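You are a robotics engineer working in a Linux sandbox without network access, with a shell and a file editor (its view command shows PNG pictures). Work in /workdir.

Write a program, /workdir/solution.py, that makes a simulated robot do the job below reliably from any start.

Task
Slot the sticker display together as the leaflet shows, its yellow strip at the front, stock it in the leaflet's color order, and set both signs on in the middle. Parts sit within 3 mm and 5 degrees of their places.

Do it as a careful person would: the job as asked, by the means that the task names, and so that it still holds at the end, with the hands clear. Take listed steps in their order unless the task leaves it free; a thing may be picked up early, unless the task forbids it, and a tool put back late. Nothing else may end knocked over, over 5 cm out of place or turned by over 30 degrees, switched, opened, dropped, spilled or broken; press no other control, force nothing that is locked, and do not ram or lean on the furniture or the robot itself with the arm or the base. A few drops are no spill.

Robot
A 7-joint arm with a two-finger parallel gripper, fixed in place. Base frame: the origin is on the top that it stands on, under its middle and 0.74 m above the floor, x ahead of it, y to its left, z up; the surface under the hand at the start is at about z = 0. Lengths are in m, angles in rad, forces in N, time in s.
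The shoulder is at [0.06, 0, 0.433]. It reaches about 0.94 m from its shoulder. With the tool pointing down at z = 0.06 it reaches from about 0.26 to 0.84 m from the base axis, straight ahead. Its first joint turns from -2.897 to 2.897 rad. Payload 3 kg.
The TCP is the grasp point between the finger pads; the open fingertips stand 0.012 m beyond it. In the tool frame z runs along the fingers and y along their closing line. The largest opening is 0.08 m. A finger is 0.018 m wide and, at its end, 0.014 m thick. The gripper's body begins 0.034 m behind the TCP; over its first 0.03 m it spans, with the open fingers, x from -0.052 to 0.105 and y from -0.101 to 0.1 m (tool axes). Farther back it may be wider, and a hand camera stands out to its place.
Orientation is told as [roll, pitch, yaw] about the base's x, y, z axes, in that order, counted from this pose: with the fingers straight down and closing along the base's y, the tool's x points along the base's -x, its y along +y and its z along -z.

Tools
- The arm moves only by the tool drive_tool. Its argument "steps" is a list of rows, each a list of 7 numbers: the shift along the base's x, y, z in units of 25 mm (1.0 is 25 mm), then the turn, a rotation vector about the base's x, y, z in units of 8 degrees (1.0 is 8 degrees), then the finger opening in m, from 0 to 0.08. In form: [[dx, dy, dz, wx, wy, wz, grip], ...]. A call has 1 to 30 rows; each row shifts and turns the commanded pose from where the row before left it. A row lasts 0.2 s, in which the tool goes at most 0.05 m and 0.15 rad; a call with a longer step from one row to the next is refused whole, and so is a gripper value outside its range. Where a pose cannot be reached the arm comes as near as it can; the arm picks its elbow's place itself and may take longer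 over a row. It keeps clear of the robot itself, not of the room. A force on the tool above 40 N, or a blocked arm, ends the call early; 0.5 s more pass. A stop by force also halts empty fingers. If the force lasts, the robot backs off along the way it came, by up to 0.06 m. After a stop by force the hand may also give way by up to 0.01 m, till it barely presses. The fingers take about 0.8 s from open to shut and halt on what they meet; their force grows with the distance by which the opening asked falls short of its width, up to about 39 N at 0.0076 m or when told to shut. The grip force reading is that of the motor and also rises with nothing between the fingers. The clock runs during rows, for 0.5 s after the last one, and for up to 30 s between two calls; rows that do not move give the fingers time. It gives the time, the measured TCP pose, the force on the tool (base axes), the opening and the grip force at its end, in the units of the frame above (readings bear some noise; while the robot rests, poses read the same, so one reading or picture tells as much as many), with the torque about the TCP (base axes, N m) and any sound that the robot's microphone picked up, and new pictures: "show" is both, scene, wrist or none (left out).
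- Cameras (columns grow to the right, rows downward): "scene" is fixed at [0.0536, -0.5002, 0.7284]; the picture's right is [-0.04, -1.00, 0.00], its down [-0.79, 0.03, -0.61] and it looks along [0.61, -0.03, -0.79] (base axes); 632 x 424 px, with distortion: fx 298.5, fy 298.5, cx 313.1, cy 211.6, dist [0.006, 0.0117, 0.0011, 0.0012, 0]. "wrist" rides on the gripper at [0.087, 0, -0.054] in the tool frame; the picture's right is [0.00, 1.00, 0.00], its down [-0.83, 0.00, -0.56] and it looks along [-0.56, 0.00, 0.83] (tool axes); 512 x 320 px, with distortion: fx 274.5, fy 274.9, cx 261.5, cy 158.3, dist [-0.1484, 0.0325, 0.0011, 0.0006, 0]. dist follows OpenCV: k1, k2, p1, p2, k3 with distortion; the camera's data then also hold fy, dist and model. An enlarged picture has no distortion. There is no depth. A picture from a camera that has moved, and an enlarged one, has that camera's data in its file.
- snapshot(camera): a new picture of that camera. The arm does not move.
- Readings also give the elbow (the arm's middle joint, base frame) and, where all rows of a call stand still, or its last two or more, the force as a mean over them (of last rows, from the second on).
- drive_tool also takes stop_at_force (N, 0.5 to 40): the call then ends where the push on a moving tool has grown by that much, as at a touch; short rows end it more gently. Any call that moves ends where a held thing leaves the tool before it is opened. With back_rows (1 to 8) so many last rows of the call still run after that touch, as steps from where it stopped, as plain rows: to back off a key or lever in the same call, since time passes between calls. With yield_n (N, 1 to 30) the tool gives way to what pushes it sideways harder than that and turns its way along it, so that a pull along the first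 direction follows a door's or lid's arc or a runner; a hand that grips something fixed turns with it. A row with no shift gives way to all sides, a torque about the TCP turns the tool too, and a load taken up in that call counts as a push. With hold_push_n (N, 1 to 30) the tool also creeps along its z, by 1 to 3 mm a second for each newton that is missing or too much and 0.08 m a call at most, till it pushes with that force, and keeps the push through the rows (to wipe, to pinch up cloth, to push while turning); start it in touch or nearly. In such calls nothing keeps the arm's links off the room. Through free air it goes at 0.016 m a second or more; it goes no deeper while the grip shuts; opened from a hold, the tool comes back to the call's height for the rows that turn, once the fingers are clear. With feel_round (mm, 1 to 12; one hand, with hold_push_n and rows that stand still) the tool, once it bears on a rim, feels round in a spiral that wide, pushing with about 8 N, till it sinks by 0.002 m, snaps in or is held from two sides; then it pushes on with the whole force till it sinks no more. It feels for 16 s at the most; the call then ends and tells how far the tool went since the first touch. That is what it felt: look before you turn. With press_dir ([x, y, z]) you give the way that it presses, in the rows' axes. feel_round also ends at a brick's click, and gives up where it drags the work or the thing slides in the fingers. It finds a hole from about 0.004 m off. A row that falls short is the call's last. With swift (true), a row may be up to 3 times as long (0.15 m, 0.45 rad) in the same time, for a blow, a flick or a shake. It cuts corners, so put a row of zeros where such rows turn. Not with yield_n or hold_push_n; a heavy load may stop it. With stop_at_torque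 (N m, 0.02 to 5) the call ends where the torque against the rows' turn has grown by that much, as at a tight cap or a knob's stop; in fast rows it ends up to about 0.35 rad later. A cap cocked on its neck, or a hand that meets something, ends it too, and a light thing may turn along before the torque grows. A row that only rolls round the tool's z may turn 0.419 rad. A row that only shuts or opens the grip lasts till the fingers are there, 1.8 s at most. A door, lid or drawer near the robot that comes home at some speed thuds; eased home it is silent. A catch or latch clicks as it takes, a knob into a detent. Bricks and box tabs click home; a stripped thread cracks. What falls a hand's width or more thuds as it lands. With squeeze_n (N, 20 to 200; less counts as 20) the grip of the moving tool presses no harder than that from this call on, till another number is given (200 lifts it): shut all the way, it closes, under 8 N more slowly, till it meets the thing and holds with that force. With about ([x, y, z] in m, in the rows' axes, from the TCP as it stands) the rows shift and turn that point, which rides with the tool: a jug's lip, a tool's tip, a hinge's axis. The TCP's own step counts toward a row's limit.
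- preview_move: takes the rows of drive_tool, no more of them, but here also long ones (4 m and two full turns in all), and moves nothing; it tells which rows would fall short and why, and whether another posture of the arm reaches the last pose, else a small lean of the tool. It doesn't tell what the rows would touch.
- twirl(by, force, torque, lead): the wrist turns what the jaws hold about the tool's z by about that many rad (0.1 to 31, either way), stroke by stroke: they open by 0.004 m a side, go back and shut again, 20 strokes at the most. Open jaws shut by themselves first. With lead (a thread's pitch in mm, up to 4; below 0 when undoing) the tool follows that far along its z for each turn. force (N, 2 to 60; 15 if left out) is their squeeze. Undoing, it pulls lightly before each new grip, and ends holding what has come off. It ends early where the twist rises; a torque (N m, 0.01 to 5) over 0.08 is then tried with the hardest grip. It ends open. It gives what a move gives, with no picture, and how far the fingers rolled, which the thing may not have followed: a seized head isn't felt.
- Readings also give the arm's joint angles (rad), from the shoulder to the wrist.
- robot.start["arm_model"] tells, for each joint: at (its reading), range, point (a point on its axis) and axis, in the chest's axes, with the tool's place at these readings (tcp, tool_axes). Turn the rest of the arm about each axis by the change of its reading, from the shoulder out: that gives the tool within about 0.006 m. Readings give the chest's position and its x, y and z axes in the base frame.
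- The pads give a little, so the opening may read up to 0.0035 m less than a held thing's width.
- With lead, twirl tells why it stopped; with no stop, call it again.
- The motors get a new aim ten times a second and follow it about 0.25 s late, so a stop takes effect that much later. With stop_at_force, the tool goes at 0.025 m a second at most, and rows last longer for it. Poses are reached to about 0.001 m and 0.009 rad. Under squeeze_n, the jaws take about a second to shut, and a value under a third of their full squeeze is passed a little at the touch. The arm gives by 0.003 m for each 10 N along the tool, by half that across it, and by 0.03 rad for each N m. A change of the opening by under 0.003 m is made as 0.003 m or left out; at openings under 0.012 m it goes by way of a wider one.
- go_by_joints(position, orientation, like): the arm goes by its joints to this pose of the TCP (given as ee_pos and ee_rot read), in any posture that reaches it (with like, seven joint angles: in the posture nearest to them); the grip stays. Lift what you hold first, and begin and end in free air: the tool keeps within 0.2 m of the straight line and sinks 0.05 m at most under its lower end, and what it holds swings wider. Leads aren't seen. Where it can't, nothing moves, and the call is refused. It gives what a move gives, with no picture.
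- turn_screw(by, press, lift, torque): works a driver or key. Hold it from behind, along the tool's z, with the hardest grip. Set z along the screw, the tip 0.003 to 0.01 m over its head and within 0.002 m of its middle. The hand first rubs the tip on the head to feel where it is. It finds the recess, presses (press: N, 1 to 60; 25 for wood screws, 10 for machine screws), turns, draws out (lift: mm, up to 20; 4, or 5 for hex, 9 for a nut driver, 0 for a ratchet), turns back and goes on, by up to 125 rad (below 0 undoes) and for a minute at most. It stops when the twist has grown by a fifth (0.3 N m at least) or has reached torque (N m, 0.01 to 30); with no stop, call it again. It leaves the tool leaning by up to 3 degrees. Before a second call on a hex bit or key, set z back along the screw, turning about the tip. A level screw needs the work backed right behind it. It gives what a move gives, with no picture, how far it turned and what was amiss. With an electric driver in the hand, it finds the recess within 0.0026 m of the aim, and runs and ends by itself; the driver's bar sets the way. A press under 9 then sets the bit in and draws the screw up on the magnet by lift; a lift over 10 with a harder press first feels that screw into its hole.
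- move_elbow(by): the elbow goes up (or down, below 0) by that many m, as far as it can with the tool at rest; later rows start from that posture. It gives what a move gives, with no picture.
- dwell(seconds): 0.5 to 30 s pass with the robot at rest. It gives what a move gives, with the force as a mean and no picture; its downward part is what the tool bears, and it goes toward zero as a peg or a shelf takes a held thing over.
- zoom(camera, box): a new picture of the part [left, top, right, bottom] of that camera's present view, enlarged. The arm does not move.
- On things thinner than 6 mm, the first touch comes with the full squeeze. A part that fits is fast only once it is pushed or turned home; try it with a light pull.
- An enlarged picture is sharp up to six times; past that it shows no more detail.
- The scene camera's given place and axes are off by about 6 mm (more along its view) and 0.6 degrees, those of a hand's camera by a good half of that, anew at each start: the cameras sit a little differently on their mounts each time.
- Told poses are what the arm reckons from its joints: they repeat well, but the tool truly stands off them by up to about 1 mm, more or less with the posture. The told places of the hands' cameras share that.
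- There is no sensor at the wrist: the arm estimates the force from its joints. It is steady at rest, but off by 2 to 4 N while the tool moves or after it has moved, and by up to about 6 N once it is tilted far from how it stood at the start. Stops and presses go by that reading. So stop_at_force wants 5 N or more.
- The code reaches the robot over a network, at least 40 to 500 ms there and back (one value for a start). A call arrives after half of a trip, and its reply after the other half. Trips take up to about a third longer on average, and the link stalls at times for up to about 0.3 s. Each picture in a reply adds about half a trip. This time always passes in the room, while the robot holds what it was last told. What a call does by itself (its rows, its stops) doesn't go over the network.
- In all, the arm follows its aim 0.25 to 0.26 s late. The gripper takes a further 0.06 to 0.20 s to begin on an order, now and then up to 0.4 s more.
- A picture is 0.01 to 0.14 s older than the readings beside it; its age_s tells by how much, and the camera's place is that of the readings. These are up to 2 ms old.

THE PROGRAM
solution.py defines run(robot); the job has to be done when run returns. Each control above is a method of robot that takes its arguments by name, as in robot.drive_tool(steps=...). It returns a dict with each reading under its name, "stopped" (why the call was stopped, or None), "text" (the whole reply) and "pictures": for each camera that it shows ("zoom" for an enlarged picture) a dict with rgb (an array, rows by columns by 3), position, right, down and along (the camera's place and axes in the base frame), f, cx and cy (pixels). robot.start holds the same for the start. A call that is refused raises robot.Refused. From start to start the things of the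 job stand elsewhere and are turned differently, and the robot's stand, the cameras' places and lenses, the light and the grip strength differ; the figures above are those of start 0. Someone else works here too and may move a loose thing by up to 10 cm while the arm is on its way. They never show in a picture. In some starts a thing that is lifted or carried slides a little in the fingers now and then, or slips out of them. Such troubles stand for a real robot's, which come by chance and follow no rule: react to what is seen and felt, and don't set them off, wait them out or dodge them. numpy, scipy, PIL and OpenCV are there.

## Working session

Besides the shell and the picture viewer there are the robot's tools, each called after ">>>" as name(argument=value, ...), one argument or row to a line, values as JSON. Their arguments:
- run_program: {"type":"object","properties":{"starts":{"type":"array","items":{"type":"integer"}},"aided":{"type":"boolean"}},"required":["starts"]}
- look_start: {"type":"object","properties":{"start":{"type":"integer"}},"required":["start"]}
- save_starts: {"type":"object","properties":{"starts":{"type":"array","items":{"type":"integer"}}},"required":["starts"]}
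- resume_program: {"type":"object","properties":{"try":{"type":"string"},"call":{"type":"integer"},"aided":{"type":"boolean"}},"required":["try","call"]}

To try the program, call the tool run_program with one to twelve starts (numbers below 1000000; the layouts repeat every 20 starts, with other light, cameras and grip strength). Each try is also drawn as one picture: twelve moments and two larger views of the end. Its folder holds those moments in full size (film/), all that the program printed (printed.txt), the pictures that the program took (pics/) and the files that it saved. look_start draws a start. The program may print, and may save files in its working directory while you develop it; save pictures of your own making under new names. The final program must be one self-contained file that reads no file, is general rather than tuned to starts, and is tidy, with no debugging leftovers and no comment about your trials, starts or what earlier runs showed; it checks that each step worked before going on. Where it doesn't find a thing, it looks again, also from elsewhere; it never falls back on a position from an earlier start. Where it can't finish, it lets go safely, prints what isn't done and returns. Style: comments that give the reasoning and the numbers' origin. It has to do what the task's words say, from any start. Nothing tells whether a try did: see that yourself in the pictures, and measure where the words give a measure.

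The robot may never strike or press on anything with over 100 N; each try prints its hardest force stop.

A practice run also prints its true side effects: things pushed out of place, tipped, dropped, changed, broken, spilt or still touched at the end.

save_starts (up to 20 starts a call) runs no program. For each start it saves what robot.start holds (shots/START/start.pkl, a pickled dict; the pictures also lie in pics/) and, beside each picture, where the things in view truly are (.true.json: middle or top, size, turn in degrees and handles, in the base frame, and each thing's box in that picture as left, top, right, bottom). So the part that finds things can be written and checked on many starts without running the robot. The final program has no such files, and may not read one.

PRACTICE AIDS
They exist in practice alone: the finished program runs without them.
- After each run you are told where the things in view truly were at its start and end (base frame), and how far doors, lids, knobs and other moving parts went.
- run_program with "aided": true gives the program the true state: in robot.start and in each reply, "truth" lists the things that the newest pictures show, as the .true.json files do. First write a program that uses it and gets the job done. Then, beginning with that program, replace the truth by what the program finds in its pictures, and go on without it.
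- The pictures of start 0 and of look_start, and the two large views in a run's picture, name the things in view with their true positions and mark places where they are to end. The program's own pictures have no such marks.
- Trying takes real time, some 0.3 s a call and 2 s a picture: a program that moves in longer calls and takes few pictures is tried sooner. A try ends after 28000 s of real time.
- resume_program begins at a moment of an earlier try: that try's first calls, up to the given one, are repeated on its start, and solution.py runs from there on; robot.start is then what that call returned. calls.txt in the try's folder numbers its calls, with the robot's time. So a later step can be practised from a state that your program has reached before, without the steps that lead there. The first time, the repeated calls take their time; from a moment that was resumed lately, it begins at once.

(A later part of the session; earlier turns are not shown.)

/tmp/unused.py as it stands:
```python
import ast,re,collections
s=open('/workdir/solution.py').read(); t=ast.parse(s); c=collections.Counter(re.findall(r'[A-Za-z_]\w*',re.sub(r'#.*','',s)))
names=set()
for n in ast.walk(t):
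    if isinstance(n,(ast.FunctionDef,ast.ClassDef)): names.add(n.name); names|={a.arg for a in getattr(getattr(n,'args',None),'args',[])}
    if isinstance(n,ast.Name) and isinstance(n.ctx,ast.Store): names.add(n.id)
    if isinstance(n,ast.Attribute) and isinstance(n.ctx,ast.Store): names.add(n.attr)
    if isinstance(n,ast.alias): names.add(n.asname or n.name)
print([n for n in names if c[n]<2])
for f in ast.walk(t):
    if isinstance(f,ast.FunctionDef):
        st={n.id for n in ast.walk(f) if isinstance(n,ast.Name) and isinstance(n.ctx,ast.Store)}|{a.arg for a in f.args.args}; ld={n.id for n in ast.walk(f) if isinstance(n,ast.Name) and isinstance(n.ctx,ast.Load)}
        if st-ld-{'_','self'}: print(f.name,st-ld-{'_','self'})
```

```bash
cd /workdir; for s in 146 152 159; do grep -B4 -A3 BAD runs/036_start$s/log.txt | cut -c1-150; echo; done; sed -n '/^\[1[01][0-9]/,/^\[17[0-9]/p' runs/036_start153/log.txt | cut -c1-160 | head -48
```

```text
[136  269s]   took rear rail (-12 0 24) w 5 open 12 gap 4.2 lean 1 roll 0 price 3.78 r 0.50  TRUE-est (0 -0 1) tilt 0/0 yaw -0
[138  273s]   held merit 1.57 (0.7 -0.0 0.3)(0.0 -0.1 -0.0) gap 4.2  TRUE-est (0 0 1) tilt 1/0 yaw -0
[138  273s]   display True share 0.76 (0.0 -0.1 0.1)(-0.0 -0.0 0.0)
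[139  278s]   lower h=0.7 off (0.5 -0.1) F (1 1 1)  
[142  281s]   inspect rear rail BAD 1 merit 1.68 7.2 mm 1.0 deg (-5.0 0.0 5.4)  TRUE-est (5 1 -4) tilt 0/1 yaw -0
[144  283s]   display True share 0.83 (-0.1 0.6 -1.0)(-0.0 0.0 -0.0)
[144  283s]   inspect rear rail ok 2 merit 1.76 1.6 mm 0.2 deg (-0.1 -0.6 1.5)  TRUE-est (0 1 1) tilt 0/0 yaw -0
[144  283s] BACK PANEL real 433 cpu 41 j3 -0.6

[251  579s]   held merit 1.61 (-0.1 -0.2 -0.8)(0.0 0.4 -0.1) gap 16.3  TRUE-est (0 -1 0) tilt 0/0 yaw -0
[251  579s]   took red box (0 0 63) w 17 open 35 gap 16.3 lean 0 roll 0 price 3.71 r 0.64  TRUE-est (-1 -1 -0) tilt 0/0 yaw -0
[253  585s]   held merit 1.75 (1.0 0.1 -0.3)(-0.0 -0.3 0.0) gap 16.3  TRUE-est (-1 -1 1) tilt 0/0 yaw 0
[254  593s]   lower h=-1.3 off (0.7 -0.4) F (-1 2 2)  
[257  596s]   inspect red box BAD 1 merit 1.79 2.8 mm 2.9 deg (-3.8 -2.0 -0.7)  TRUE-est (1 0 -0) tilt 0/3 yaw -0
[259  600s]   inspect red box ok 2 merit 1.59 0.8 mm 0.4 deg (-0.7 -0.5 -0.2)  TRUE-est (-1 -0 -1) tilt 0/0 yaw 0
[259  600s] BLUE BOX real 837 cpu 73 j3 -0.3
[263  607s]   last look 1.58 (-0.3 0.2 -0.0)(0.0 -0.0 -0.6)  TRUE-est (1 -1 -0) tilt 0/0 yaw 1

[379  820s]   inspect right side ok 2 merit 1.59 1.0 mm 0.3 deg (-0.0 1.2 -0.2)  TRUE-est (-0 -0 -1) tilt 0/0 yaw -0
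[379  820s]   inspect front rail ok 2 merit 1.76 0.5 mm 0.3 deg (-0.1 0.5 0.1)  TRUE-est (0 1 -1) tilt 0/0 yaw -0
[379  820s]   inspect small sign ok 2 merit 1.45 1.7 mm 0.5 deg (-1.5 0.9 -0.9) 
[379  820s]   inspect red box ok 2 merit 1.48 1.7 mm 0.3 deg (-1.4 0.7 -0.4)  TRUE-est (0 1 -1) tilt 0/0 yaw 0
[379  820s]   inspect brown box BAD 2 merit 1.22 2.4 mm 0.3 deg (-2.2 0.5 -0.8) 
[382  827s]   display True share 0.76 (-0.9 0.4 -0.2)(-0.0 -0.0 0.0)
[382  827s]   inspect brown box ok 2 merit 1.33 1.7 mm 0.4 deg (-1.5 0.6 -0.6) 
[382  827s]   inspect orange box ok 2 merit 1.71 1.4 mm 0.3 deg (-1.1 -0.7 -0.7)  TRUE-est (0 1 -0) tilt 0/0 yaw -0

[101  262s]   unwound [-1.223, -0.464, 1.105, 2.215, 0.449, 1.182, -0.344] [0.002, -0.192, 0.002, 2.238, 0.003, 1.087, 0.0]
[108  286s]   STUDIED front rail True [1.74, 1.73] at (-250 -65 -6) up [ 0. -0.  1.]  TRUE-est (-0 1 -0) tilt 0/0 yaw -0
[113  302s]   last look 1.85 (-0.3 -0.2 0.0)(-0.0 0.0 -0.1)  TRUE-est (0 1 -0) tilt 0/0 yaw -0
[116  307s]   took front rail (-12 0 24) w 5 open 12 gap 4.1 lean 0 roll 0 price 4.06 r 0.55  TRUE-est (0 1 -0) tilt 0/0 yaw -0
[118  312s]   held merit 1.84 (0.1 0.0 0.3)(-0.0 -0.1 0.0) gap 4.1  TRUE-est (1 0 -1) tilt 1/0 yaw -0
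[118  312s]   display True share 0.87 (0.1 -0.4 1.1)(0.0 -0.0 -0.1)
[119  317s]   lower h=0.3 off (-0.5 -1.0) F (-0 2 1)  
[122  320s]   inspect front rail ok 1 merit 1.88 0.8 mm 0.1 deg (-0.1 -0.7 0.3)  TRUE-est (-1 1 -0) tilt 0/0 yaw -0
[122  320s] MIDDLE RAIL real 415 cpu 45 j3 0.0
[129  344s]   STUDIED middle rail True [1.7, 1.69] at (-250 -120 -7) up [ 0. -0.  1.]  TRUE-est (-0 1 -0) tilt 0/0 yaw -0
[131  357s] TROUBLE in move : the arm fell 4 mm and 0 degrees short (None)
[131  357s]    goal (455.2 -401.5 147.0) text time_s: 357.2 ee_pos: [0.4518, -0.4, 0.145] ee_rot: [-0.002, 0.002, 0.787] contact_force: [-0.4, -0.2, 1.4] torque
[131  357s]   RECOVER None
[133  359s] MIDDLE RAIL real 445 cpu 48 j3 0.0
[137  364s]   last look 1.91 (0.1 0.1 0.0)(0.0 -0.0 0.0)  TRUE-est (-0 1 -0) tilt 0/0 yaw -0
[140  369s]   took middle rail (-12 0 24) w 5 open 12 gap 4.1 lean 0 roll 0 price 4.09 r 0.61  TRUE-est (-0 1 -0) tilt 0/0 yaw -0
[142  373s]   held merit 1.81 (0.2 0.1 0.4)(-0.0 -0.2 0.0) gap 4.1  TRUE-est (0 1 -0) tilt 0/0 yaw 0
[143  378s]   lower h=0.8 off (0.5 -1.0) F (0 2 2)  
[146  382s]   inspect middle rail ok 1 merit 1.65 0.8 mm 0.2 deg (0.1 -0.7 0.2)  TRUE-est (0 0 -0) tilt 0/0 yaw 0
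[146  382s] REAR RAIL real 476 cpu 50 j3 0.0
[153  406s]   STUDIED rear rail True [1.73, 1.72] at (-250 -10 -7) up [ 0. -0.  1.]  TRUE-est (-1 1 -0) tilt 0/0 yaw -0
[158  422s]   last look 1.89 (-0.2 0.2 0.0)(0.0 -0.0 0.0)  TRUE-est (0 1 -0) tilt 0/0 yaw -0
[161  427s]   took rear rail (-12 0 24) w 5 open 12 gap 4.1 lean 0 roll 0 price 3.79 r 0.50  TRUE-est (0 1 -0) tilt 0/0 yaw -0
[163  431s]   held merit 1.82 (0.0 0.0 0.4)(-0.0 -0.1 0.0) gap 4.1  TRUE-est (0 1 -0) tilt 1/0 yaw 0
[164  436s]   lower h=1.0 off (0.9 -0.6) F (-1 0 2)  
[167  439s]   inspect rear rail ok 1 merit 1.88 0.5 mm 0.2 deg (0.0 -0.4 0.2)  TRUE-est (0 0 -0) tilt 0/0 yaw -0
[167  439s] BACK PANEL real 533 cpu 54 j3 -0.0
[171  444s]   last look 1.78 (-0.0 -0.1 0.0)(-0.0 0.0 -0.0)  TRUE-est (1 0 -0) tilt 0/0 yaw -0
```

```bash
cd /workdir && ls && cat dev/cfg.json && cat build.sh && wc -l src/*.py
```

```text
__pycache__
build.sh
dev
pics
runs
shots
solution.py
src
start0
v
{"real": 3000, "scene": 0}
#!/bin/bash
cd /workdir
if [ "$1" = final ]; then cat src/*.py > solution.py; else cat src/*.py dev/hooks.py > solution.py; fi
python -m py_compile solution.py && python -m pyflakes solution.py 2>/dev/null; wc -l solution.py
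   277 src/10_geometry.py
   112 src/20_kit.py
   403 src/30_vision.py
   225 src/40_arm.py
   309 src/45_parts.py
   484 src/50_bench.py
   126 src/55_plans.py
   499 src/60_job.py
  2435 total
```

```bash
cd /workdir && ./build.sh final && awk 'length>120' solution.py | wc -l && python3 /tmp/unused.py; cp solution.py /tmp/final_037.py; rm -rf /tmp/src_037; cp -r src /tmp/src_037; grep -n "open(\|pickle\|truth\|json" solution.py | head
```

```text
2435 solution.py
0
['run']
```

>>> run_program(
  starts=[160,161,162,163,164,165,166,167,168,169,170,171],
)

```text
start 160: the program ran to its end; ended at 754 s after 371 calls; force stops 0; side effects: none; picture: runs/037_start160/film.png
truly, at the start (base frame, m): low step middle [0.301, -0.219, 0.021], turned -133.0 degrees; high step middle [0.262, -0.191, 0.033], turned 45.0 degrees; stepped side middle [0.38, -0.112, 0.06], turned 45.0 degrees; stepped side middle [0.426, -0.066, 0.06], turned 45.0 degrees; slotted rail middle [0.463, -0.393, 0.02], turned 45.0 degrees; slotted rail middle [0.424, -0.354, 0.02], turned 45.0 degrees; slotted rail middle [0.385, -0.315, 0.02], turned 45.0 degrees; back panel middle [0.346, -0.276, 0.032], turned 45.0 degrees; red sticker box middle [0.717, 0.03, 0.041], turned 77.0 degrees; orange sticker box middle [0.675, -0.158, 0.041], turned 10.0 degrees; yellow sticker box middle [0.878, 0.017, 0.041], turned -80.0 degrees; green sticker box middle [0.583, -0.278, 0.041], turned -61.0 degrees; teal sticker box middle [0.865, 0.087, 0.041], turned 26.0 degrees; blue sticker box middle [0.774, -0.063, 0.041], turned -106.0 degrees; purple sticker box middle [0.803, -0.107, 0.041], turned 30.0 degrees; pink sticker box middle [0.643, 0.208, 0.041], turned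 85.0 degrees
truly, at the end (base frame, m): stepped side middle [0.608, -0.078, 0.07], turned 45.0 degrees; stepped side middle [0.503, -0.183, 0.07], turned 45.0 degrees; slotted rail middle [0.564, -0.139, 0.062], turned 45.0 degrees; slotted rail middle [0.582, -0.157, 0.038], turned 45.0 degrees; slotted rail middle [0.547, -0.122, 0.086], turned 45.0 degrees; back panel middle [0.53, -0.105, 0.098], turned 45.0 degrees; red sticker box middle [0.539, -0.181, 0.059], turned 45.0 degrees; orange sticker box middle [0.571, -0.147, 0.059], turned 45.0 degrees; yellow sticker box middle [0.607, -0.115, 0.059], turned 46.0 degrees; green sticker box middle [0.522, -0.165, 0.083], turned 45.0 degrees; teal sticker box middle [0.555, -0.131, 0.083], turned 45.0 degrees; blue sticker box middle [0.588, -0.096, 0.083], turned -135.0 degrees; purple sticker box middle [0.504, -0.147, 0.107], turned 45.0 degrees; pink sticker box middle [0.54, -0.112, 0.107], turned 45.0 degrees; brown sticker box middle [0.573, -0.079, 0.107], turned -135.0 degrees; large sign middle [0.531, -0.104, 0.146], turned 45.0 degrees
The display is built, stocked and signed.

start 161: the program ran to its end; ended at 712 s after 348 calls; force stops 0; side effects: none; picture: runs/037_start161/film.png
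truly, at the start (base frame, m): low step middle [0.375, -0.163, 0.021], turned 45.0 degrees; high step middle [0.332, -0.12, 0.033], turned 45.0 degrees; stepped side middle [0.451, -0.041, 0.06], turned 45.0 degrees; stepped side middle [0.497, 0.005, 0.06], turned 45.0 degrees; slotted rail middle [0.534, -0.322, 0.02], turned 45.0 degrees; slotted rail middle [0.495, -0.283, 0.02], turned 45.0 degrees; slotted rail middle [0.456, -0.244, 0.02], turned 45.0 degrees; back panel middle [0.417, -0.205, 0.032], turned 45.0 degrees; red sticker box middle [0.726, 0.043, 0.041], turned 152.0 degrees; orange sticker box middle [0.841, -0.041, 0.041], turned 56.0 degrees; yellow sticker box middle [0.872, 0.168, 0.041], turned 149.0 degrees; green sticker box middle [0.87, 0.022, 0.041], turned -36.0 degrees; teal sticker box middle [0.91, 0.074, 0.041], turned 28.0 degrees; blue sticker box middle [0.695, 0.115, 0.041], turned 60.0 degrees; purple sticker box middle [0.823, 0.066, 0.041], turned 161.0 degrees; pink sticker box middle [0.779, 0.279, 0.041], turned -162.0 degrees
truly, at the end (base frame, m): stepped side middle [0.679, -0.007, 0.07], turned 45.0 degrees; stepped side middle [0.573, -0.113, 0.07], turned 45.0 degrees; slotted rail middle [0.635, -0.069, 0.062], turned 45.0 degrees; slotted rail middle [0.618, -0.051, 0.086], turned 45.0 degrees; slotted rail middle [0.652, -0.086, 0.038], turned 45.0 degrees; back panel middle [0.6, -0.034, 0.098], turned 45.0 degrees; red sticker box middle [0.61, -0.111, 0.059], turned -135.0 degrees; orange sticker box middle [0.643, -0.077, 0.059], turned 45.0 degrees; yellow sticker box middle [0.677, -0.043, 0.059], turned -135.0 degrees; green sticker box middle [0.592, -0.094, 0.083], turned 45.0 degrees; teal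 sticker box middle [0.626, -0.061, 0.083], turned 45.0 degrees; blue sticker box middle [0.661, -0.026, 0.083], turned -135.0 degrees; purple sticker box middle [0.576, -0.078, 0.107], turned -135.0 degrees; pink sticker box middle [0.61, -0.044, 0.107], turned -135.0 degrees; brown sticker box middle [0.642, -0.011, 0.107], turned 45.0 degrees; large sign middle [0.6, -0.035, 0.146], turned 45.0 degrees
The display is built, stocked and signed.

start 162: the program ran to its end; ended at 729 s after 341 calls; force stops 0; side effects: none; picture: runs/037_start162/film.png
truly, at the start (base frame, m): low step middle [0.25, -0.18, 0.021], turned 0.0 degrees; high step middle [0.25, -0.12, 0.033], turned 0.0 degrees; stepped side middle [0.39, -0.148, 0.06], turned 0.0 degrees; stepped side middle [0.455, -0.148, 0.06], turned 0.0 degrees; slotted rail middle [0.25, -0.405, 0.02], turned 0.0 degrees; slotted rail middle [0.25, -0.35, 0.02], turned 0.0 degrees; slotted rail middle [0.25, -0.295, 0.02], turned 0.0 degrees; back panel middle [0.25, -0.24, 0.032], turned 0.0 degrees; red sticker box middle [0.464, -0.398, 0.041], turned 173.0 degrees; orange sticker box middle [0.763, -0.307, 0.041], turned 38.0 degrees; yellow sticker box middle [0.637, -0.438, 0.041], turned 118.0 degrees; green sticker box middle [0.544, -0.411, 0.041], turned 168.0 degrees; teal sticker box middle [0.863, -0.188, 0.041], turned 152.0 degrees; blue sticker box middle [0.674, -0.37, 0.041], turned -143.0 degrees; purple sticker box middle [0.495, -0.129, 0.041], turned 161.0 degrees; pink sticker box middle [0.73, -0.183, 0.041], turned -18.0 degrees
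truly, at the end (base frame, m): stepped side middle [0.426, -0.285, 0.07], turned 0.0 degrees; stepped side middle [0.575, -0.285, 0.07], turned 0.0 degrees; slotted rail middle [0.501, -0.274, 0.086], turned 0.0 degrees; slotted rail middle [0.501, -0.323, 0.038], turned 0.0 degrees; slotted rail middle [0.501, -0.298, 0.062], turned 0.0 degrees; back panel middle [0.501, -0.249, 0.098], turned 0.0 degrees; red sticker box middle [0.453, -0.309, 0.059], turned -180.0 degrees; orange sticker box middle [0.501, -0.309, 0.059], turned 0.0 degrees; yellow sticker box middle [0.548, -0.311, 0.059], turned -180.0 degrees; green sticker box middle [0.453, -0.285, 0.083], turned -180.0 degrees; teal sticker box middle [0.501, -0.285, 0.083], turned 0.0 degrees; blue sticker box middle [0.548, -0.285, 0.083], turned 180.0 degrees; purple sticker box middle [0.452, -0.261, 0.107], turned 0.0 degrees; pink sticker box middle [0.501, -0.262, 0.107], turned -180.0 degrees; brown sticker box middle [0.549, -0.26, 0.107], turned -180.0 degrees; large sign middle [0.5, -0.249, 0.146], turned 0.0 degrees
The display is built, stocked and signed.

start 163: the program ran to its end; ended at 848 s after 368 calls; force stops 0; side effects: none; picture: runs/037_start163/film.png
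truly, at the start (base frame, m): low step middle [0.293, -0.274, 0.021], turned 45.0 degrees; high step middle [0.303, -0.163, 0.033], turned 42.0 degrees; stepped side middle [0.38, -0.112, 0.06], turned 45.0 degrees; stepped side middle [0.426, -0.066, 0.06], turned 45.0 degrees; slotted rail middle [0.463, -0.393, 0.02], turned 45.0 degrees; slotted rail middle [0.424, -0.354, 0.02], turned 45.0 degrees; slotted rail middle [0.385, -0.315, 0.02], turned 45.0 degrees; back panel middle [0.346, -0.276, 0.032], turned 45.0 degrees; red sticker box middle [0.694, 0.064, 0.041], turned -32.0 degrees; orange sticker box middle [0.709, -0.136, 0.041], turned 142.0 degrees; yellow sticker box middle [0.702, -0.189, 0.041], turned 137.0 degrees; green sticker box middle [0.666, -0.222, 0.041], turned -14.0 degrees; teal sticker box middle [0.853, 0.076, 0.041], turned -142.0 degrees; blue sticker box middle [0.826, 0.129, 0.041], turned -34.0 degrees; purple sticker box middle [0.686, 0.238, 0.041], turned -97.0 degrees; pink sticker box middle [0.909, 0.038, 0.041], turned -151.0 degrees
truly, at the end (base frame, m): high step middle [0.54, -0.115, 0.051], turned 45.0 degrees; stepped side middle [0.608, -0.078, 0.07], turned 45.0 degrees; stepped side middle [0.502, -0.183, 0.07], turned 45.0 degrees; slotted rail middle [0.563, -0.139, 0.062], turned 45.0 degrees; slotted rail middle [0.581, -0.156, 0.038], turned 45.0 degrees; slotted rail middle [0.547, -0.122, 0.086], turned 45.0 degrees; back panel middle [0.529, -0.105, 0.098], turned 45.0 degrees; red sticker box middle [0.537, -0.181, 0.059], turned -135.0 degrees; orange sticker box middle [0.572, -0.147, 0.059], turned -135.0 degrees; yellow sticker box middle [0.605, -0.114, 0.059], turned 45.0 degrees; green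 sticker box middle [0.521, -0.164, 0.083], turned 45.0 degrees; teal sticker box middle [0.554, -0.131, 0.083], turned -134.0 degrees; blue sticker box middle [0.587, -0.098, 0.083], turned -135.0 degrees; purple sticker box middle [0.504, -0.148, 0.107], turned -135.0 degrees; pink sticker box middle [0.538, -0.114, 0.107], turned -135.0 degrees; brown sticker box middle [0.57, -0.08, 0.107], turned -135.0 degrees
The display is built, stocked and signed.

start 164: the program ran to its end; ended at 1075 s after 507 calls; force stops 0; side effects: none; picture: runs/037_start164/film.png
truly, at the start (base frame, m): low step middle [0.304, -0.233, 0.021], turned 45.0 degrees; high step middle [0.262, -0.191, 0.033], turned 45.0 degrees; stepped side middle [0.38, -0.112, 0.06], turned 45.0 degrees; stepped side middle [0.426, -0.066, 0.06], turned 45.0 degrees; slotted rail middle [0.463, -0.393, 0.02], turned 45.0 degrees; slotted rail middle [0.424, -0.354, 0.02], turned 45.0 degrees; slotted rail middle [0.385, -0.315, 0.02], turned 45.0 degrees; back panel middle [0.346, -0.276, 0.032], turned 45.0 degrees; red sticker box middle [0.912, 0.045, 0.041], turned 39.0 degrees; orange sticker box middle [0.74, 0.221, 0.041], turned 67.0 degrees; yellow sticker box middle [0.665, -0.235, 0.041], turned -90.0 degrees; green sticker box middle [0.805, -0.002, 0.041], turned -68.0 degrees; teal sticker box middle [0.691, -0.165, 0.041], turned -45.0 degrees; blue sticker box middle [0.865, 0.075, 0.041], turned -167.0 degrees; purple sticker box middle [0.694, 0.006, 0.041], turned 80.0 degrees; pink sticker box middle [0.704, 0.153, 0.041], turned -51.0 degrees
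truly, at the end (base frame, m): high step middle [0.54, -0.115, 0.051], turned 45.0 degrees; stepped side middle [0.608, -0.078, 0.07], turned 45.0 degrees; stepped side middle [0.503, -0.184, 0.07], turned 45.0 degrees; slotted rail middle [0.564, -0.139, 0.062], turned 45.0 degrees; slotted rail middle [0.581, -0.157, 0.038], turned 45.0 degrees; slotted rail middle [0.546, -0.122, 0.086], turned 45.0 degrees; back panel middle [0.529, -0.105, 0.098], turned 45.0 degrees; red sticker box middle [0.537, -0.182, 0.059], turned 45.0 degrees; orange sticker box middle [0.572, -0.148, 0.059], turned 45.0 degrees; yellow sticker box middle [0.605, -0.113, 0.059], turned -135.0 degrees; green sticker box middle [0.521, -0.164, 0.083], turned 45.0 degrees; teal sticker box middle [0.554, -0.131, 0.083], turned 45.0 degrees; blue sticker box middle [0.587, -0.098, 0.083], turned -135.0 degrees; purple sticker box middle [0.505, -0.148, 0.107], turned 45.0 degrees; pink sticker box middle [0.539, -0.114, 0.107], turned 45.0 degrees; brown sticker box middle [0.571, -0.08, 0.107], turned 45.0 degrees
The display is built, stocked and signed.

start 165: the program ran to its end; ended at 719 s after 362 calls; force stops 0; side effects: none; picture: runs/037_start165/film.png
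truly, at the start (base frame, m): low step middle [0.356, -0.076, 0.021], turned 43.0 degrees; high step middle [0.262, -0.049, 0.033], turned 45.0 degrees; stepped side middle [0.38, 0.03, 0.06], turned 45.0 degrees; stepped side middle [0.426, 0.076, 0.06], turned 45.0 degrees; slotted rail middle [0.463, -0.251, 0.02], turned 45.0 degrees; slotted rail middle [0.424, -0.212, 0.02], turned 45.0 degrees; slotted rail middle [0.385, -0.173, 0.02], turned 45.0 degrees; back panel middle [0.346, -0.134, 0.032], turned 45.0 degrees; red sticker box middle [0.727, -0.017, 0.041], turned -109.0 degrees; orange sticker box middle [0.782, 0.148, 0.041], turned 120.0 degrees; yellow sticker box middle [0.73, 0.188, 0.041], turned 6.0 degrees; green sticker box middle [0.833, 0.088, 0.041], turned -135.0 degrees; teal sticker box middle [0.74, 0.32, 0.041], turned -140.0 degrees; blue sticker box middle [0.446, 0.128, 0.041], turned -49.0 degrees; purple sticker box middle [0.719, 0.261, 0.041], turned -26.0 degrees; pink sticker box middle [0.834, 0.202, 0.041], turned -129.0 degrees
truly, at the end (base frame, m): high step middle [0.54, 0.025, 0.051], turned 45.0 degrees; stepped side middle [0.608, 0.063, 0.07], turned 45.0 degrees; stepped side middle [0.502, -0.042, 0.07], turned 45.0 degrees; slotted rail middle [0.564, 0.002, 0.062], turned 45.0 degrees; slotted rail middle [0.581, -0.016, 0.038], turned 44.0 degrees; slotted rail middle [0.546, 0.019, 0.086], turned 45.0 degrees; back panel middle [0.529, 0.036, 0.098], turned 45.0 degrees; red sticker box middle [0.538, -0.04, 0.059], turned -135.0 degrees; orange sticker box middle [0.572, -0.006, 0.059], turned 45.0 degrees; yellow sticker box middle [0.606, 0.027, 0.059], turned 44.0 degrees; green sticker box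 middle [0.521, -0.023, 0.083], turned -136.0 degrees; teal sticker box middle [0.555, 0.011, 0.083], turned -135.0 degrees; blue sticker box middle [0.588, 0.043, 0.083], turned 45.0 degrees; purple sticker box middle [0.505, -0.007, 0.107], turned -135.0 degrees; pink sticker box middle [0.538, 0.027, 0.107], turned -135.0 degrees; brown sticker box middle [0.572, 0.06, 0.107], turned 45.0 degrees
The display is built, stocked and signed.

start 166: the program ran to its end; ended at 685 s after 348 calls; force stops 0; side effects: none; picture: runs/037_start166/film.png
truly, at the start (base frame, m): low step middle [0.304, -0.233, 0.021], turned 45.0 degrees; high step middle [0.262, -0.191, 0.033], turned 45.0 degrees; stepped side middle [0.38, -0.112, 0.06], turned 45.0 degrees; stepped side middle [0.426, -0.066, 0.06], turned 45.0 degrees; slotted rail middle [0.463, -0.393, 0.02], turned 45.0 degrees; slotted rail middle [0.424, -0.354, 0.02], turned 45.0 degrees; slotted rail middle [0.385, -0.315, 0.02], turned 45.0 degrees; back panel middle [0.346, -0.276, 0.032], turned 45.0 degrees; red sticker box middle [0.79, 0.095, 0.041], turned -158.0 degrees; orange sticker box middle [0.449, -0.029, 0.041], turned -9.0 degrees; yellow sticker box middle [0.506, 0.06, 0.041], turned 59.0 degrees; green sticker box middle [0.699, 0.216, 0.041], turned -47.0 degrees; teal sticker box middle [0.894, 0.005, 0.041], turned -41.0 degrees; blue sticker box middle [0.748, 0.051, 0.041], turned 6.0 degrees; purple sticker box middle [0.701, -0.019, 0.041], turned -168.0 degrees; pink sticker box middle [0.691, -0.142, 0.041], turned -15.0 degrees
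truly, at the end (base frame, m): stepped side middle [0.607, -0.078, 0.07], turned 45.0 degrees; stepped side middle [0.502, -0.183, 0.07], turned 45.0 degrees; slotted rail middle [0.546, -0.122, 0.086], turned 45.0 degrees; slotted rail middle [0.581, -0.157, 0.038], turned 45.0 degrees; slotted rail middle [0.563, -0.139, 0.062], turned 45.0 degrees; back panel middle [0.529, -0.104, 0.098], turned 45.0 degrees; red sticker box middle [0.537, -0.181, 0.059], turned -135.0 degrees; orange sticker box middle [0.572, -0.147, 0.059], turned 45.0 degrees; yellow sticker box middle [0.605, -0.114, 0.059], turned 45.0 degrees; green sticker box middle [0.52, -0.165, 0.083], turned -135.0 degrees; teal sticker box middle [0.554, -0.131, 0.083], turned -135.0 degrees; blue sticker box middle [0.589, -0.097, 0.083], turned 45.0 degrees; purple sticker box middle [0.503, -0.147, 0.107], turned -135.0 degrees; pink sticker box middle [0.537, -0.113, 0.107], turned 45.0 degrees; brown sticker box middle [0.57, -0.081, 0.107], turned -135.0 degrees; large sign middle [0.529, -0.104, 0.146], turned 45.0 degrees
The display is built, stocked and signed.

start 167: the program ran to its end; ended at 853 s after 411 calls; force stops 0; side effects: none; picture: runs/037_start167/film.png
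truly, at the start (base frame, m): low step middle [0.259, -0.146, 0.021], turned 40.0 degrees; high step middle [0.262, -0.049, 0.033], turned 45.0 degrees; stepped side middle [0.38, 0.03, 0.06], turned 45.0 degrees; stepped side middle [0.426, 0.076, 0.06], turned 45.0 degrees; slotted rail middle [0.463, -0.251, 0.02], turned 45.0 degrees; slotted rail middle [0.424, -0.212, 0.02], turned 45.0 degrees; slotted rail middle [0.385, -0.173, 0.02], turned 45.0 degrees; back panel middle [0.346, -0.134, 0.032], turned 45.0 degrees; red sticker box middle [0.802, 0.076, 0.041], turned -59.0 degrees; orange sticker box middle [0.845, 0.336, 0.023], turned 51.0 degrees; yellow sticker box middle [0.75, 0.143, 0.041], turned -163.0 degrees; green sticker box middle [0.719, 0.221, 0.041], turned 133.0 degrees; teal sticker box middle [0.907, 0.179, 0.041], turned 163.0 degrees; blue sticker box middle [0.49, 0.185, 0.041], turned 41.0 degrees; purple sticker box middle [0.624, 0.223, 0.041], turned 18.0 degrees; pink sticker box middle [0.764, 0.023, 0.041], turned -68.0 degrees
truly, at the end (base frame, m): stepped side middle [0.608, 0.063, 0.07], turned 45.0 degrees; stepped side middle [0.502, -0.042, 0.07], turned 45.0 degrees; slotted rail middle [0.564, 0.002, 0.062], turned 45.0 degrees; slotted rail middle [0.581, -0.015, 0.038], turned 45.0 degrees; slotted rail middle [0.547, 0.019, 0.086], turned 45.0 degrees; back panel middle [0.53, 0.037, 0.098], turned 45.0 degrees; red sticker box middle [0.539, -0.039, 0.059], turned -135.0 degrees; orange sticker box middle [0.572, -0.006, 0.059], turned 45.0 degrees; yellow sticker box middle [0.607, 0.027, 0.059], turned -135.0 degrees; green sticker box middle [0.521, -0.024, 0.083], turned 45.0 degrees; teal sticker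 box middle [0.555, 0.011, 0.083], turned 45.0 degrees; blue sticker box middle [0.589, 0.044, 0.083], turned 45.0 degrees; purple sticker box middle [0.505, -0.006, 0.107], turned -135.0 degrees; pink sticker box middle [0.539, 0.028, 0.107], turned -135.0 degrees; brown sticker box middle [0.571, 0.061, 0.107], turned -135.0 degrees; large sign middle [0.529, 0.036, 0.146], turned 45.0 degrees
The display is built, stocked and signed.

start 168: the program ran to its end; ended at 721 s after 343 calls; force stops 0; side effects: none; picture: runs/037_start168/film.png
truly, at the start (base frame, m): low step middle [0.304, -0.233, 0.021], turned 45.0 degrees; high step middle [0.262, -0.191, 0.033], turned 45.0 degrees; stepped side middle [0.38, -0.112, 0.06], turned 45.0 degrees; stepped side middle [0.426, -0.066, 0.06], turned 45.0 degrees; slotted rail middle [0.463, -0.393, 0.02], turned 45.0 degrees; slotted rail middle [0.424, -0.354, 0.02], turned 45.0 degrees; slotted rail middle [0.385, -0.315, 0.02], turned 45.0 degrees; back panel middle [0.346, -0.276, 0.032], turned 45.0 degrees; red sticker box middle [0.674, -0.166, 0.041], turned -105.0 degrees; orange sticker box middle [0.536, 0.01, 0.041], turned 137.0 degrees; yellow sticker box middle [0.611, 0.065, 0.041], turned -78.0 degrees; green sticker box middle [0.539, 0.065, 0.041], turned -45.0 degrees; teal sticker box middle [0.887, -0.013, 0.041], turned -34.0 degrees; blue sticker box middle [0.716, -0.189, 0.041], turned 46.0 degrees; purple sticker box middle [0.757, 0.136, 0.041], turned -137.0 degrees; pink sticker box middle [0.791, -0.045, 0.041], turned -170.0 degrees
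truly, at the end (base frame, m): low step middle [0.557, -0.133, 0.039], turned 45.0 degrees; stepped side middle [0.503, -0.184, 0.07], turned 45.0 degrees; stepped side middle [0.608, -0.078, 0.07], turned 45.0 degrees; slotted rail middle [0.564, -0.14, 0.062], turned 45.0 degrees; slotted rail middle [0.582, -0.157, 0.038], turned 45.0 degrees; slotted rail middle [0.547, -0.123, 0.086], turned 45.0 degrees; back panel middle [0.53, -0.105, 0.098], turned 45.0 degrees; red sticker box middle [0.539, -0.182, 0.059], turned -135.0 degrees; orange sticker box middle [0.573, -0.147, 0.059], turned 45.0 degrees; yellow sticker box middle [0.606, -0.115, 0.059], turned -135.0 degrees; green sticker box middle [0.522, -0.164, 0.083], turned -135.0 degrees; teal sticker box middle [0.555, -0.131, 0.083], turned 45.0 degrees; blue sticker box middle [0.589, -0.096, 0.083], turned 45.0 degrees; purple sticker box middle [0.505, -0.148, 0.107], turned -135.0 degrees; pink sticker box middle [0.539, -0.115, 0.107], turned -135.0 degrees; brown sticker box middle [0.571, -0.081, 0.107], turned 45.0 degrees
The display is built, stocked and signed.

start 169: the program ran to its end; ended at 804 s after 381 calls; force stops 0; side effects: none; picture: runs/037_start169/film.png
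truly, at the start (base frame, m): low step middle [0.304, -0.233, 0.021], turned 45.0 degrees; high step middle [0.262, -0.191, 0.033], turned 45.0 degrees; stepped side middle [0.38, -0.112, 0.06], turned 45.0 degrees; stepped side middle [0.426, -0.066, 0.06], turned 45.0 degrees; slotted rail middle [0.463, -0.393, 0.02], turned 45.0 degrees; slotted rail middle [0.424, -0.354, 0.02], turned 45.0 degrees; slotted rail middle [0.385, -0.315, 0.02], turned 45.0 degrees; back panel middle [0.346, -0.276, 0.032], turned 45.0 degrees; red sticker box middle [0.732, 0.182, 0.041], turned -44.0 degrees; orange sticker box middle [0.605, 0.19, 0.041], turned -170.0 degrees; yellow sticker box middle [0.657, 0.091, 0.041], turned 167.0 degrees; green sticker box middle [0.694, 0.223, 0.041], turned 47.0 degrees; teal sticker box middle [0.889, -0.016, 0.041], turned 156.0 degrees; blue sticker box middle [0.657, -0.192, 0.041], turned -136.0 degrees; purple sticker box middle [0.757, 0.094, 0.041], turned -114.0 degrees; pink sticker box middle [0.871, 0.059, 0.041], turned 166.0 degrees
truly, at the end (base frame, m): stepped side middle [0.608, -0.078, 0.07], turned 45.0 degrees; stepped side middle [0.502, -0.183, 0.07], turned 45.0 degrees; slotted rail middle [0.547, -0.122, 0.086], turned 45.0 degrees; slotted rail middle [0.581, -0.157, 0.038], turned 45.0 degrees; slotted rail middle [0.564, -0.139, 0.062], turned 45.0 degrees; back panel middle [0.529, -0.105, 0.098], turned 45.0 degrees; red sticker box middle [0.539, -0.181, 0.059], turned -135.0 degrees; orange sticker box middle [0.572, -0.148, 0.059], turned -135.0 degrees; yellow sticker box middle [0.604, -0.114, 0.059], turned -135.0 degrees; green sticker box middle [0.521, -0.165, 0.083], turned 45.0 degrees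; teal sticker box middle [0.555, -0.132, 0.083], turned 45.0 degrees; blue sticker box middle [0.59, -0.097, 0.083], turned -135.0 degrees; purple sticker box middle [0.504, -0.147, 0.107], turned -135.0 degrees; pink sticker box middle [0.539, -0.113, 0.107], turned -135.0 degrees; brown sticker box middle [0.571, -0.08, 0.107], turned 45.0 degrees; large sign middle [0.529, -0.105, 0.146], turned 45.0 degrees
The display is built, stocked and signed.

start 170: the program ran to its end; ended at 1083 s after 439 calls; force stops 1, the hardest at 40 N; side effects: none; picture: runs/037_start170/film.png
truly, at the start (base frame, m): low step middle [0.304, -0.233, 0.021], turned 45.0 degrees; high step middle [0.262, -0.191, 0.033], turned 45.0 degrees; stepped side middle [0.38, -0.112, 0.06], turned 45.0 degrees; stepped side middle [0.426, -0.066, 0.06], turned 45.0 degrees; slotted rail middle [0.463, -0.393, 0.02], turned 45.0 degrees; slotted rail middle [0.424, -0.354, 0.02], turned 45.0 degrees; slotted rail middle [0.385, -0.315, 0.02], turned 45.0 degrees; back panel middle [0.346, -0.276, 0.032], turned 45.0 degrees; red sticker box middle [0.704, -0.142, 0.041], turned 20.0 degrees; orange sticker box middle [0.725, 0.035, 0.041], turned 118.0 degrees; yellow sticker box middle [0.46, -0.053, 0.041], turned -27.0 degrees; green sticker box middle [0.465, 0.025, 0.041], turned 51.0 degrees; teal sticker box middle [0.843, 0.192, 0.009], turned 143.0 degrees; blue sticker box middle [0.813, -0.04, 0.041], turned -52.0 degrees; purple sticker box middle [0.75, -0.118, 0.041], turned -53.0 degrees; pink sticker box middle [0.863, 0.061, 0.041], turned 106.0 degrees
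truly, at the end (base frame, m): stepped side middle [0.503, -0.184, 0.07], turned 45.0 degrees; stepped side middle [0.608, -0.078, 0.07], turned 45.0 degrees; slotted rail middle [0.564, -0.139, 0.062], turned -135.0 degrees; slotted rail middle [0.581, -0.156, 0.038], turned 45.0 degrees; slotted rail middle [0.547, -0.122, 0.086], turned 45.0 degrees; back panel middle [0.53, -0.105, 0.098], turned 45.0 degrees; red sticker box middle [0.538, -0.181, 0.059], turned 45.0 degrees; orange sticker box middle [0.571, -0.148, 0.059], turned 45.0 degrees; yellow sticker box middle [0.605, -0.114, 0.059], turned 45.0 degrees; green sticker box middle [0.521, -0.165, 0.083], turned 45.0 degrees; teal sticker box middle [0.556, -0.131, 0.083], turned -134.0 degrees; blue sticker box middle [0.588, -0.097, 0.083], turned -135.0 degrees; purple sticker box middle [0.505, -0.148, 0.107], turned -135.0 degrees; pink sticker box middle [0.539, -0.114, 0.107], turned 45.0 degrees; brown sticker box middle [0.572, -0.081, 0.107], turned -135.0 degrees; large sign middle [0.53, -0.105, 0.146], turned 45.0 degrees
The display is built, stocked and signed.

start 171: the program ran to its end; ended at 979 s after 459 calls; force stops 0; side effects: none; picture: runs/037_start171/film.png
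truly, at the start (base frame, m): low step middle [0.375, -0.233, 0.021], turned 45.0 degrees; high step middle [0.332, -0.191, 0.033], turned 45.0 degrees; stepped side middle [0.451, -0.112, 0.06], turned 45.0 degrees; stepped side middle [0.497, -0.066, 0.06], turned 45.0 degrees; slotted rail middle [0.534, -0.393, 0.02], turned 45.0 degrees; slotted rail middle [0.495, -0.354, 0.02], turned 45.0 degrees; slotted rail middle [0.456, -0.315, 0.02], turned 45.0 degrees; back panel middle [0.417, -0.276, 0.032], turned 45.0 degrees; red sticker box middle [0.838, 0.256, 0.009], turned -56.0 degrees; orange sticker box middle [0.787, -0.081, 0.041], turned 7.0 degrees; yellow sticker box middle [0.718, -0.211, 0.041], turned 28.0 degrees; green sticker box middle [0.867, -0.058, 0.041], turned 61.0 degrees; teal sticker box middle [0.755, -0.154, 0.041], turned -84.0 degrees; blue sticker box middle [0.706, -0.006, 0.041], turned -178.0 degrees; purple sticker box middle [0.763, 0.21, 0.041], turned 143.0 degrees; pink sticker box middle [0.682, 0.182, 0.041], turned 113.0 degrees
truly, at the end (base frame, m): stepped side middle [0.68, -0.078, 0.07], turned 45.0 degrees; stepped side middle [0.574, -0.183, 0.07], turned 45.0 degrees; slotted rail middle [0.618, -0.122, 0.086], turned 45.0 degrees; slotted rail middle [0.653, -0.156, 0.038], turned 45.0 degrees; slotted rail middle [0.635, -0.139, 0.062], turned 45.0 degrees; back panel middle [0.601, -0.105, 0.098], turned 45.0 degrees; red sticker box middle [0.61, -0.181, 0.059], turned 45.0 degrees; orange sticker box middle [0.644, -0.147, 0.059], turned 45.0 degrees; yellow sticker box middle [0.677, -0.114, 0.059], turned 45.0 degrees; green sticker box middle [0.592, -0.164, 0.083], turned 45.0 degrees; teal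 sticker box middle [0.628, -0.13, 0.083], turned -135.0 degrees; blue sticker box middle [0.661, -0.098, 0.083], turned -135.0 degrees; purple sticker box middle [0.576, -0.147, 0.107], turned 45.0 degrees; pink sticker box middle [0.611, -0.113, 0.107], turned 45.0 degrees; brown sticker box middle [0.644, -0.08, 0.107], turned 45.0 degrees; large sign middle [0.602, -0.104, 0.146], turned 45.0 degrees
The display is built, stocked and signed.
```

```bash
cd /workdir && cat dev/ends.py && python3 dev/ends.py 037; ls runs/037_start170 | head -20; cat runs/037_start170/printed.txt; grep -n -i "stop\|force" runs/037_start170/calls.txt | head
```

```text
# ends.py RUNPREFIX : montage of the last wrist views of the review
import sys,glob,json,cv2,numpy as np
sys.path.insert(0,'/workdir/dev'); from util import save
ims=[]
for d in sorted(glob.glob(f'/workdir/runs/{sys.argv[1]}*')):
    f=sorted(glob.glob(d+'/pics/*zoom.png'))[-1]; im=cv2.imread(f)[::-1,::-1,::-1]
    im=np.ascontiguousarray(cv2.resize(im[30:290,96:416],None,fx=1,fy=1)); cv2.putText(im,d.split('start')[-1],(4,14),0,0.5,(255,0,255),1); ims.append(im)
save('a',ims,4)
calls.txt
film
film.png
pics
printed.txt
solution.py
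The display is built, stocked and signed.
```

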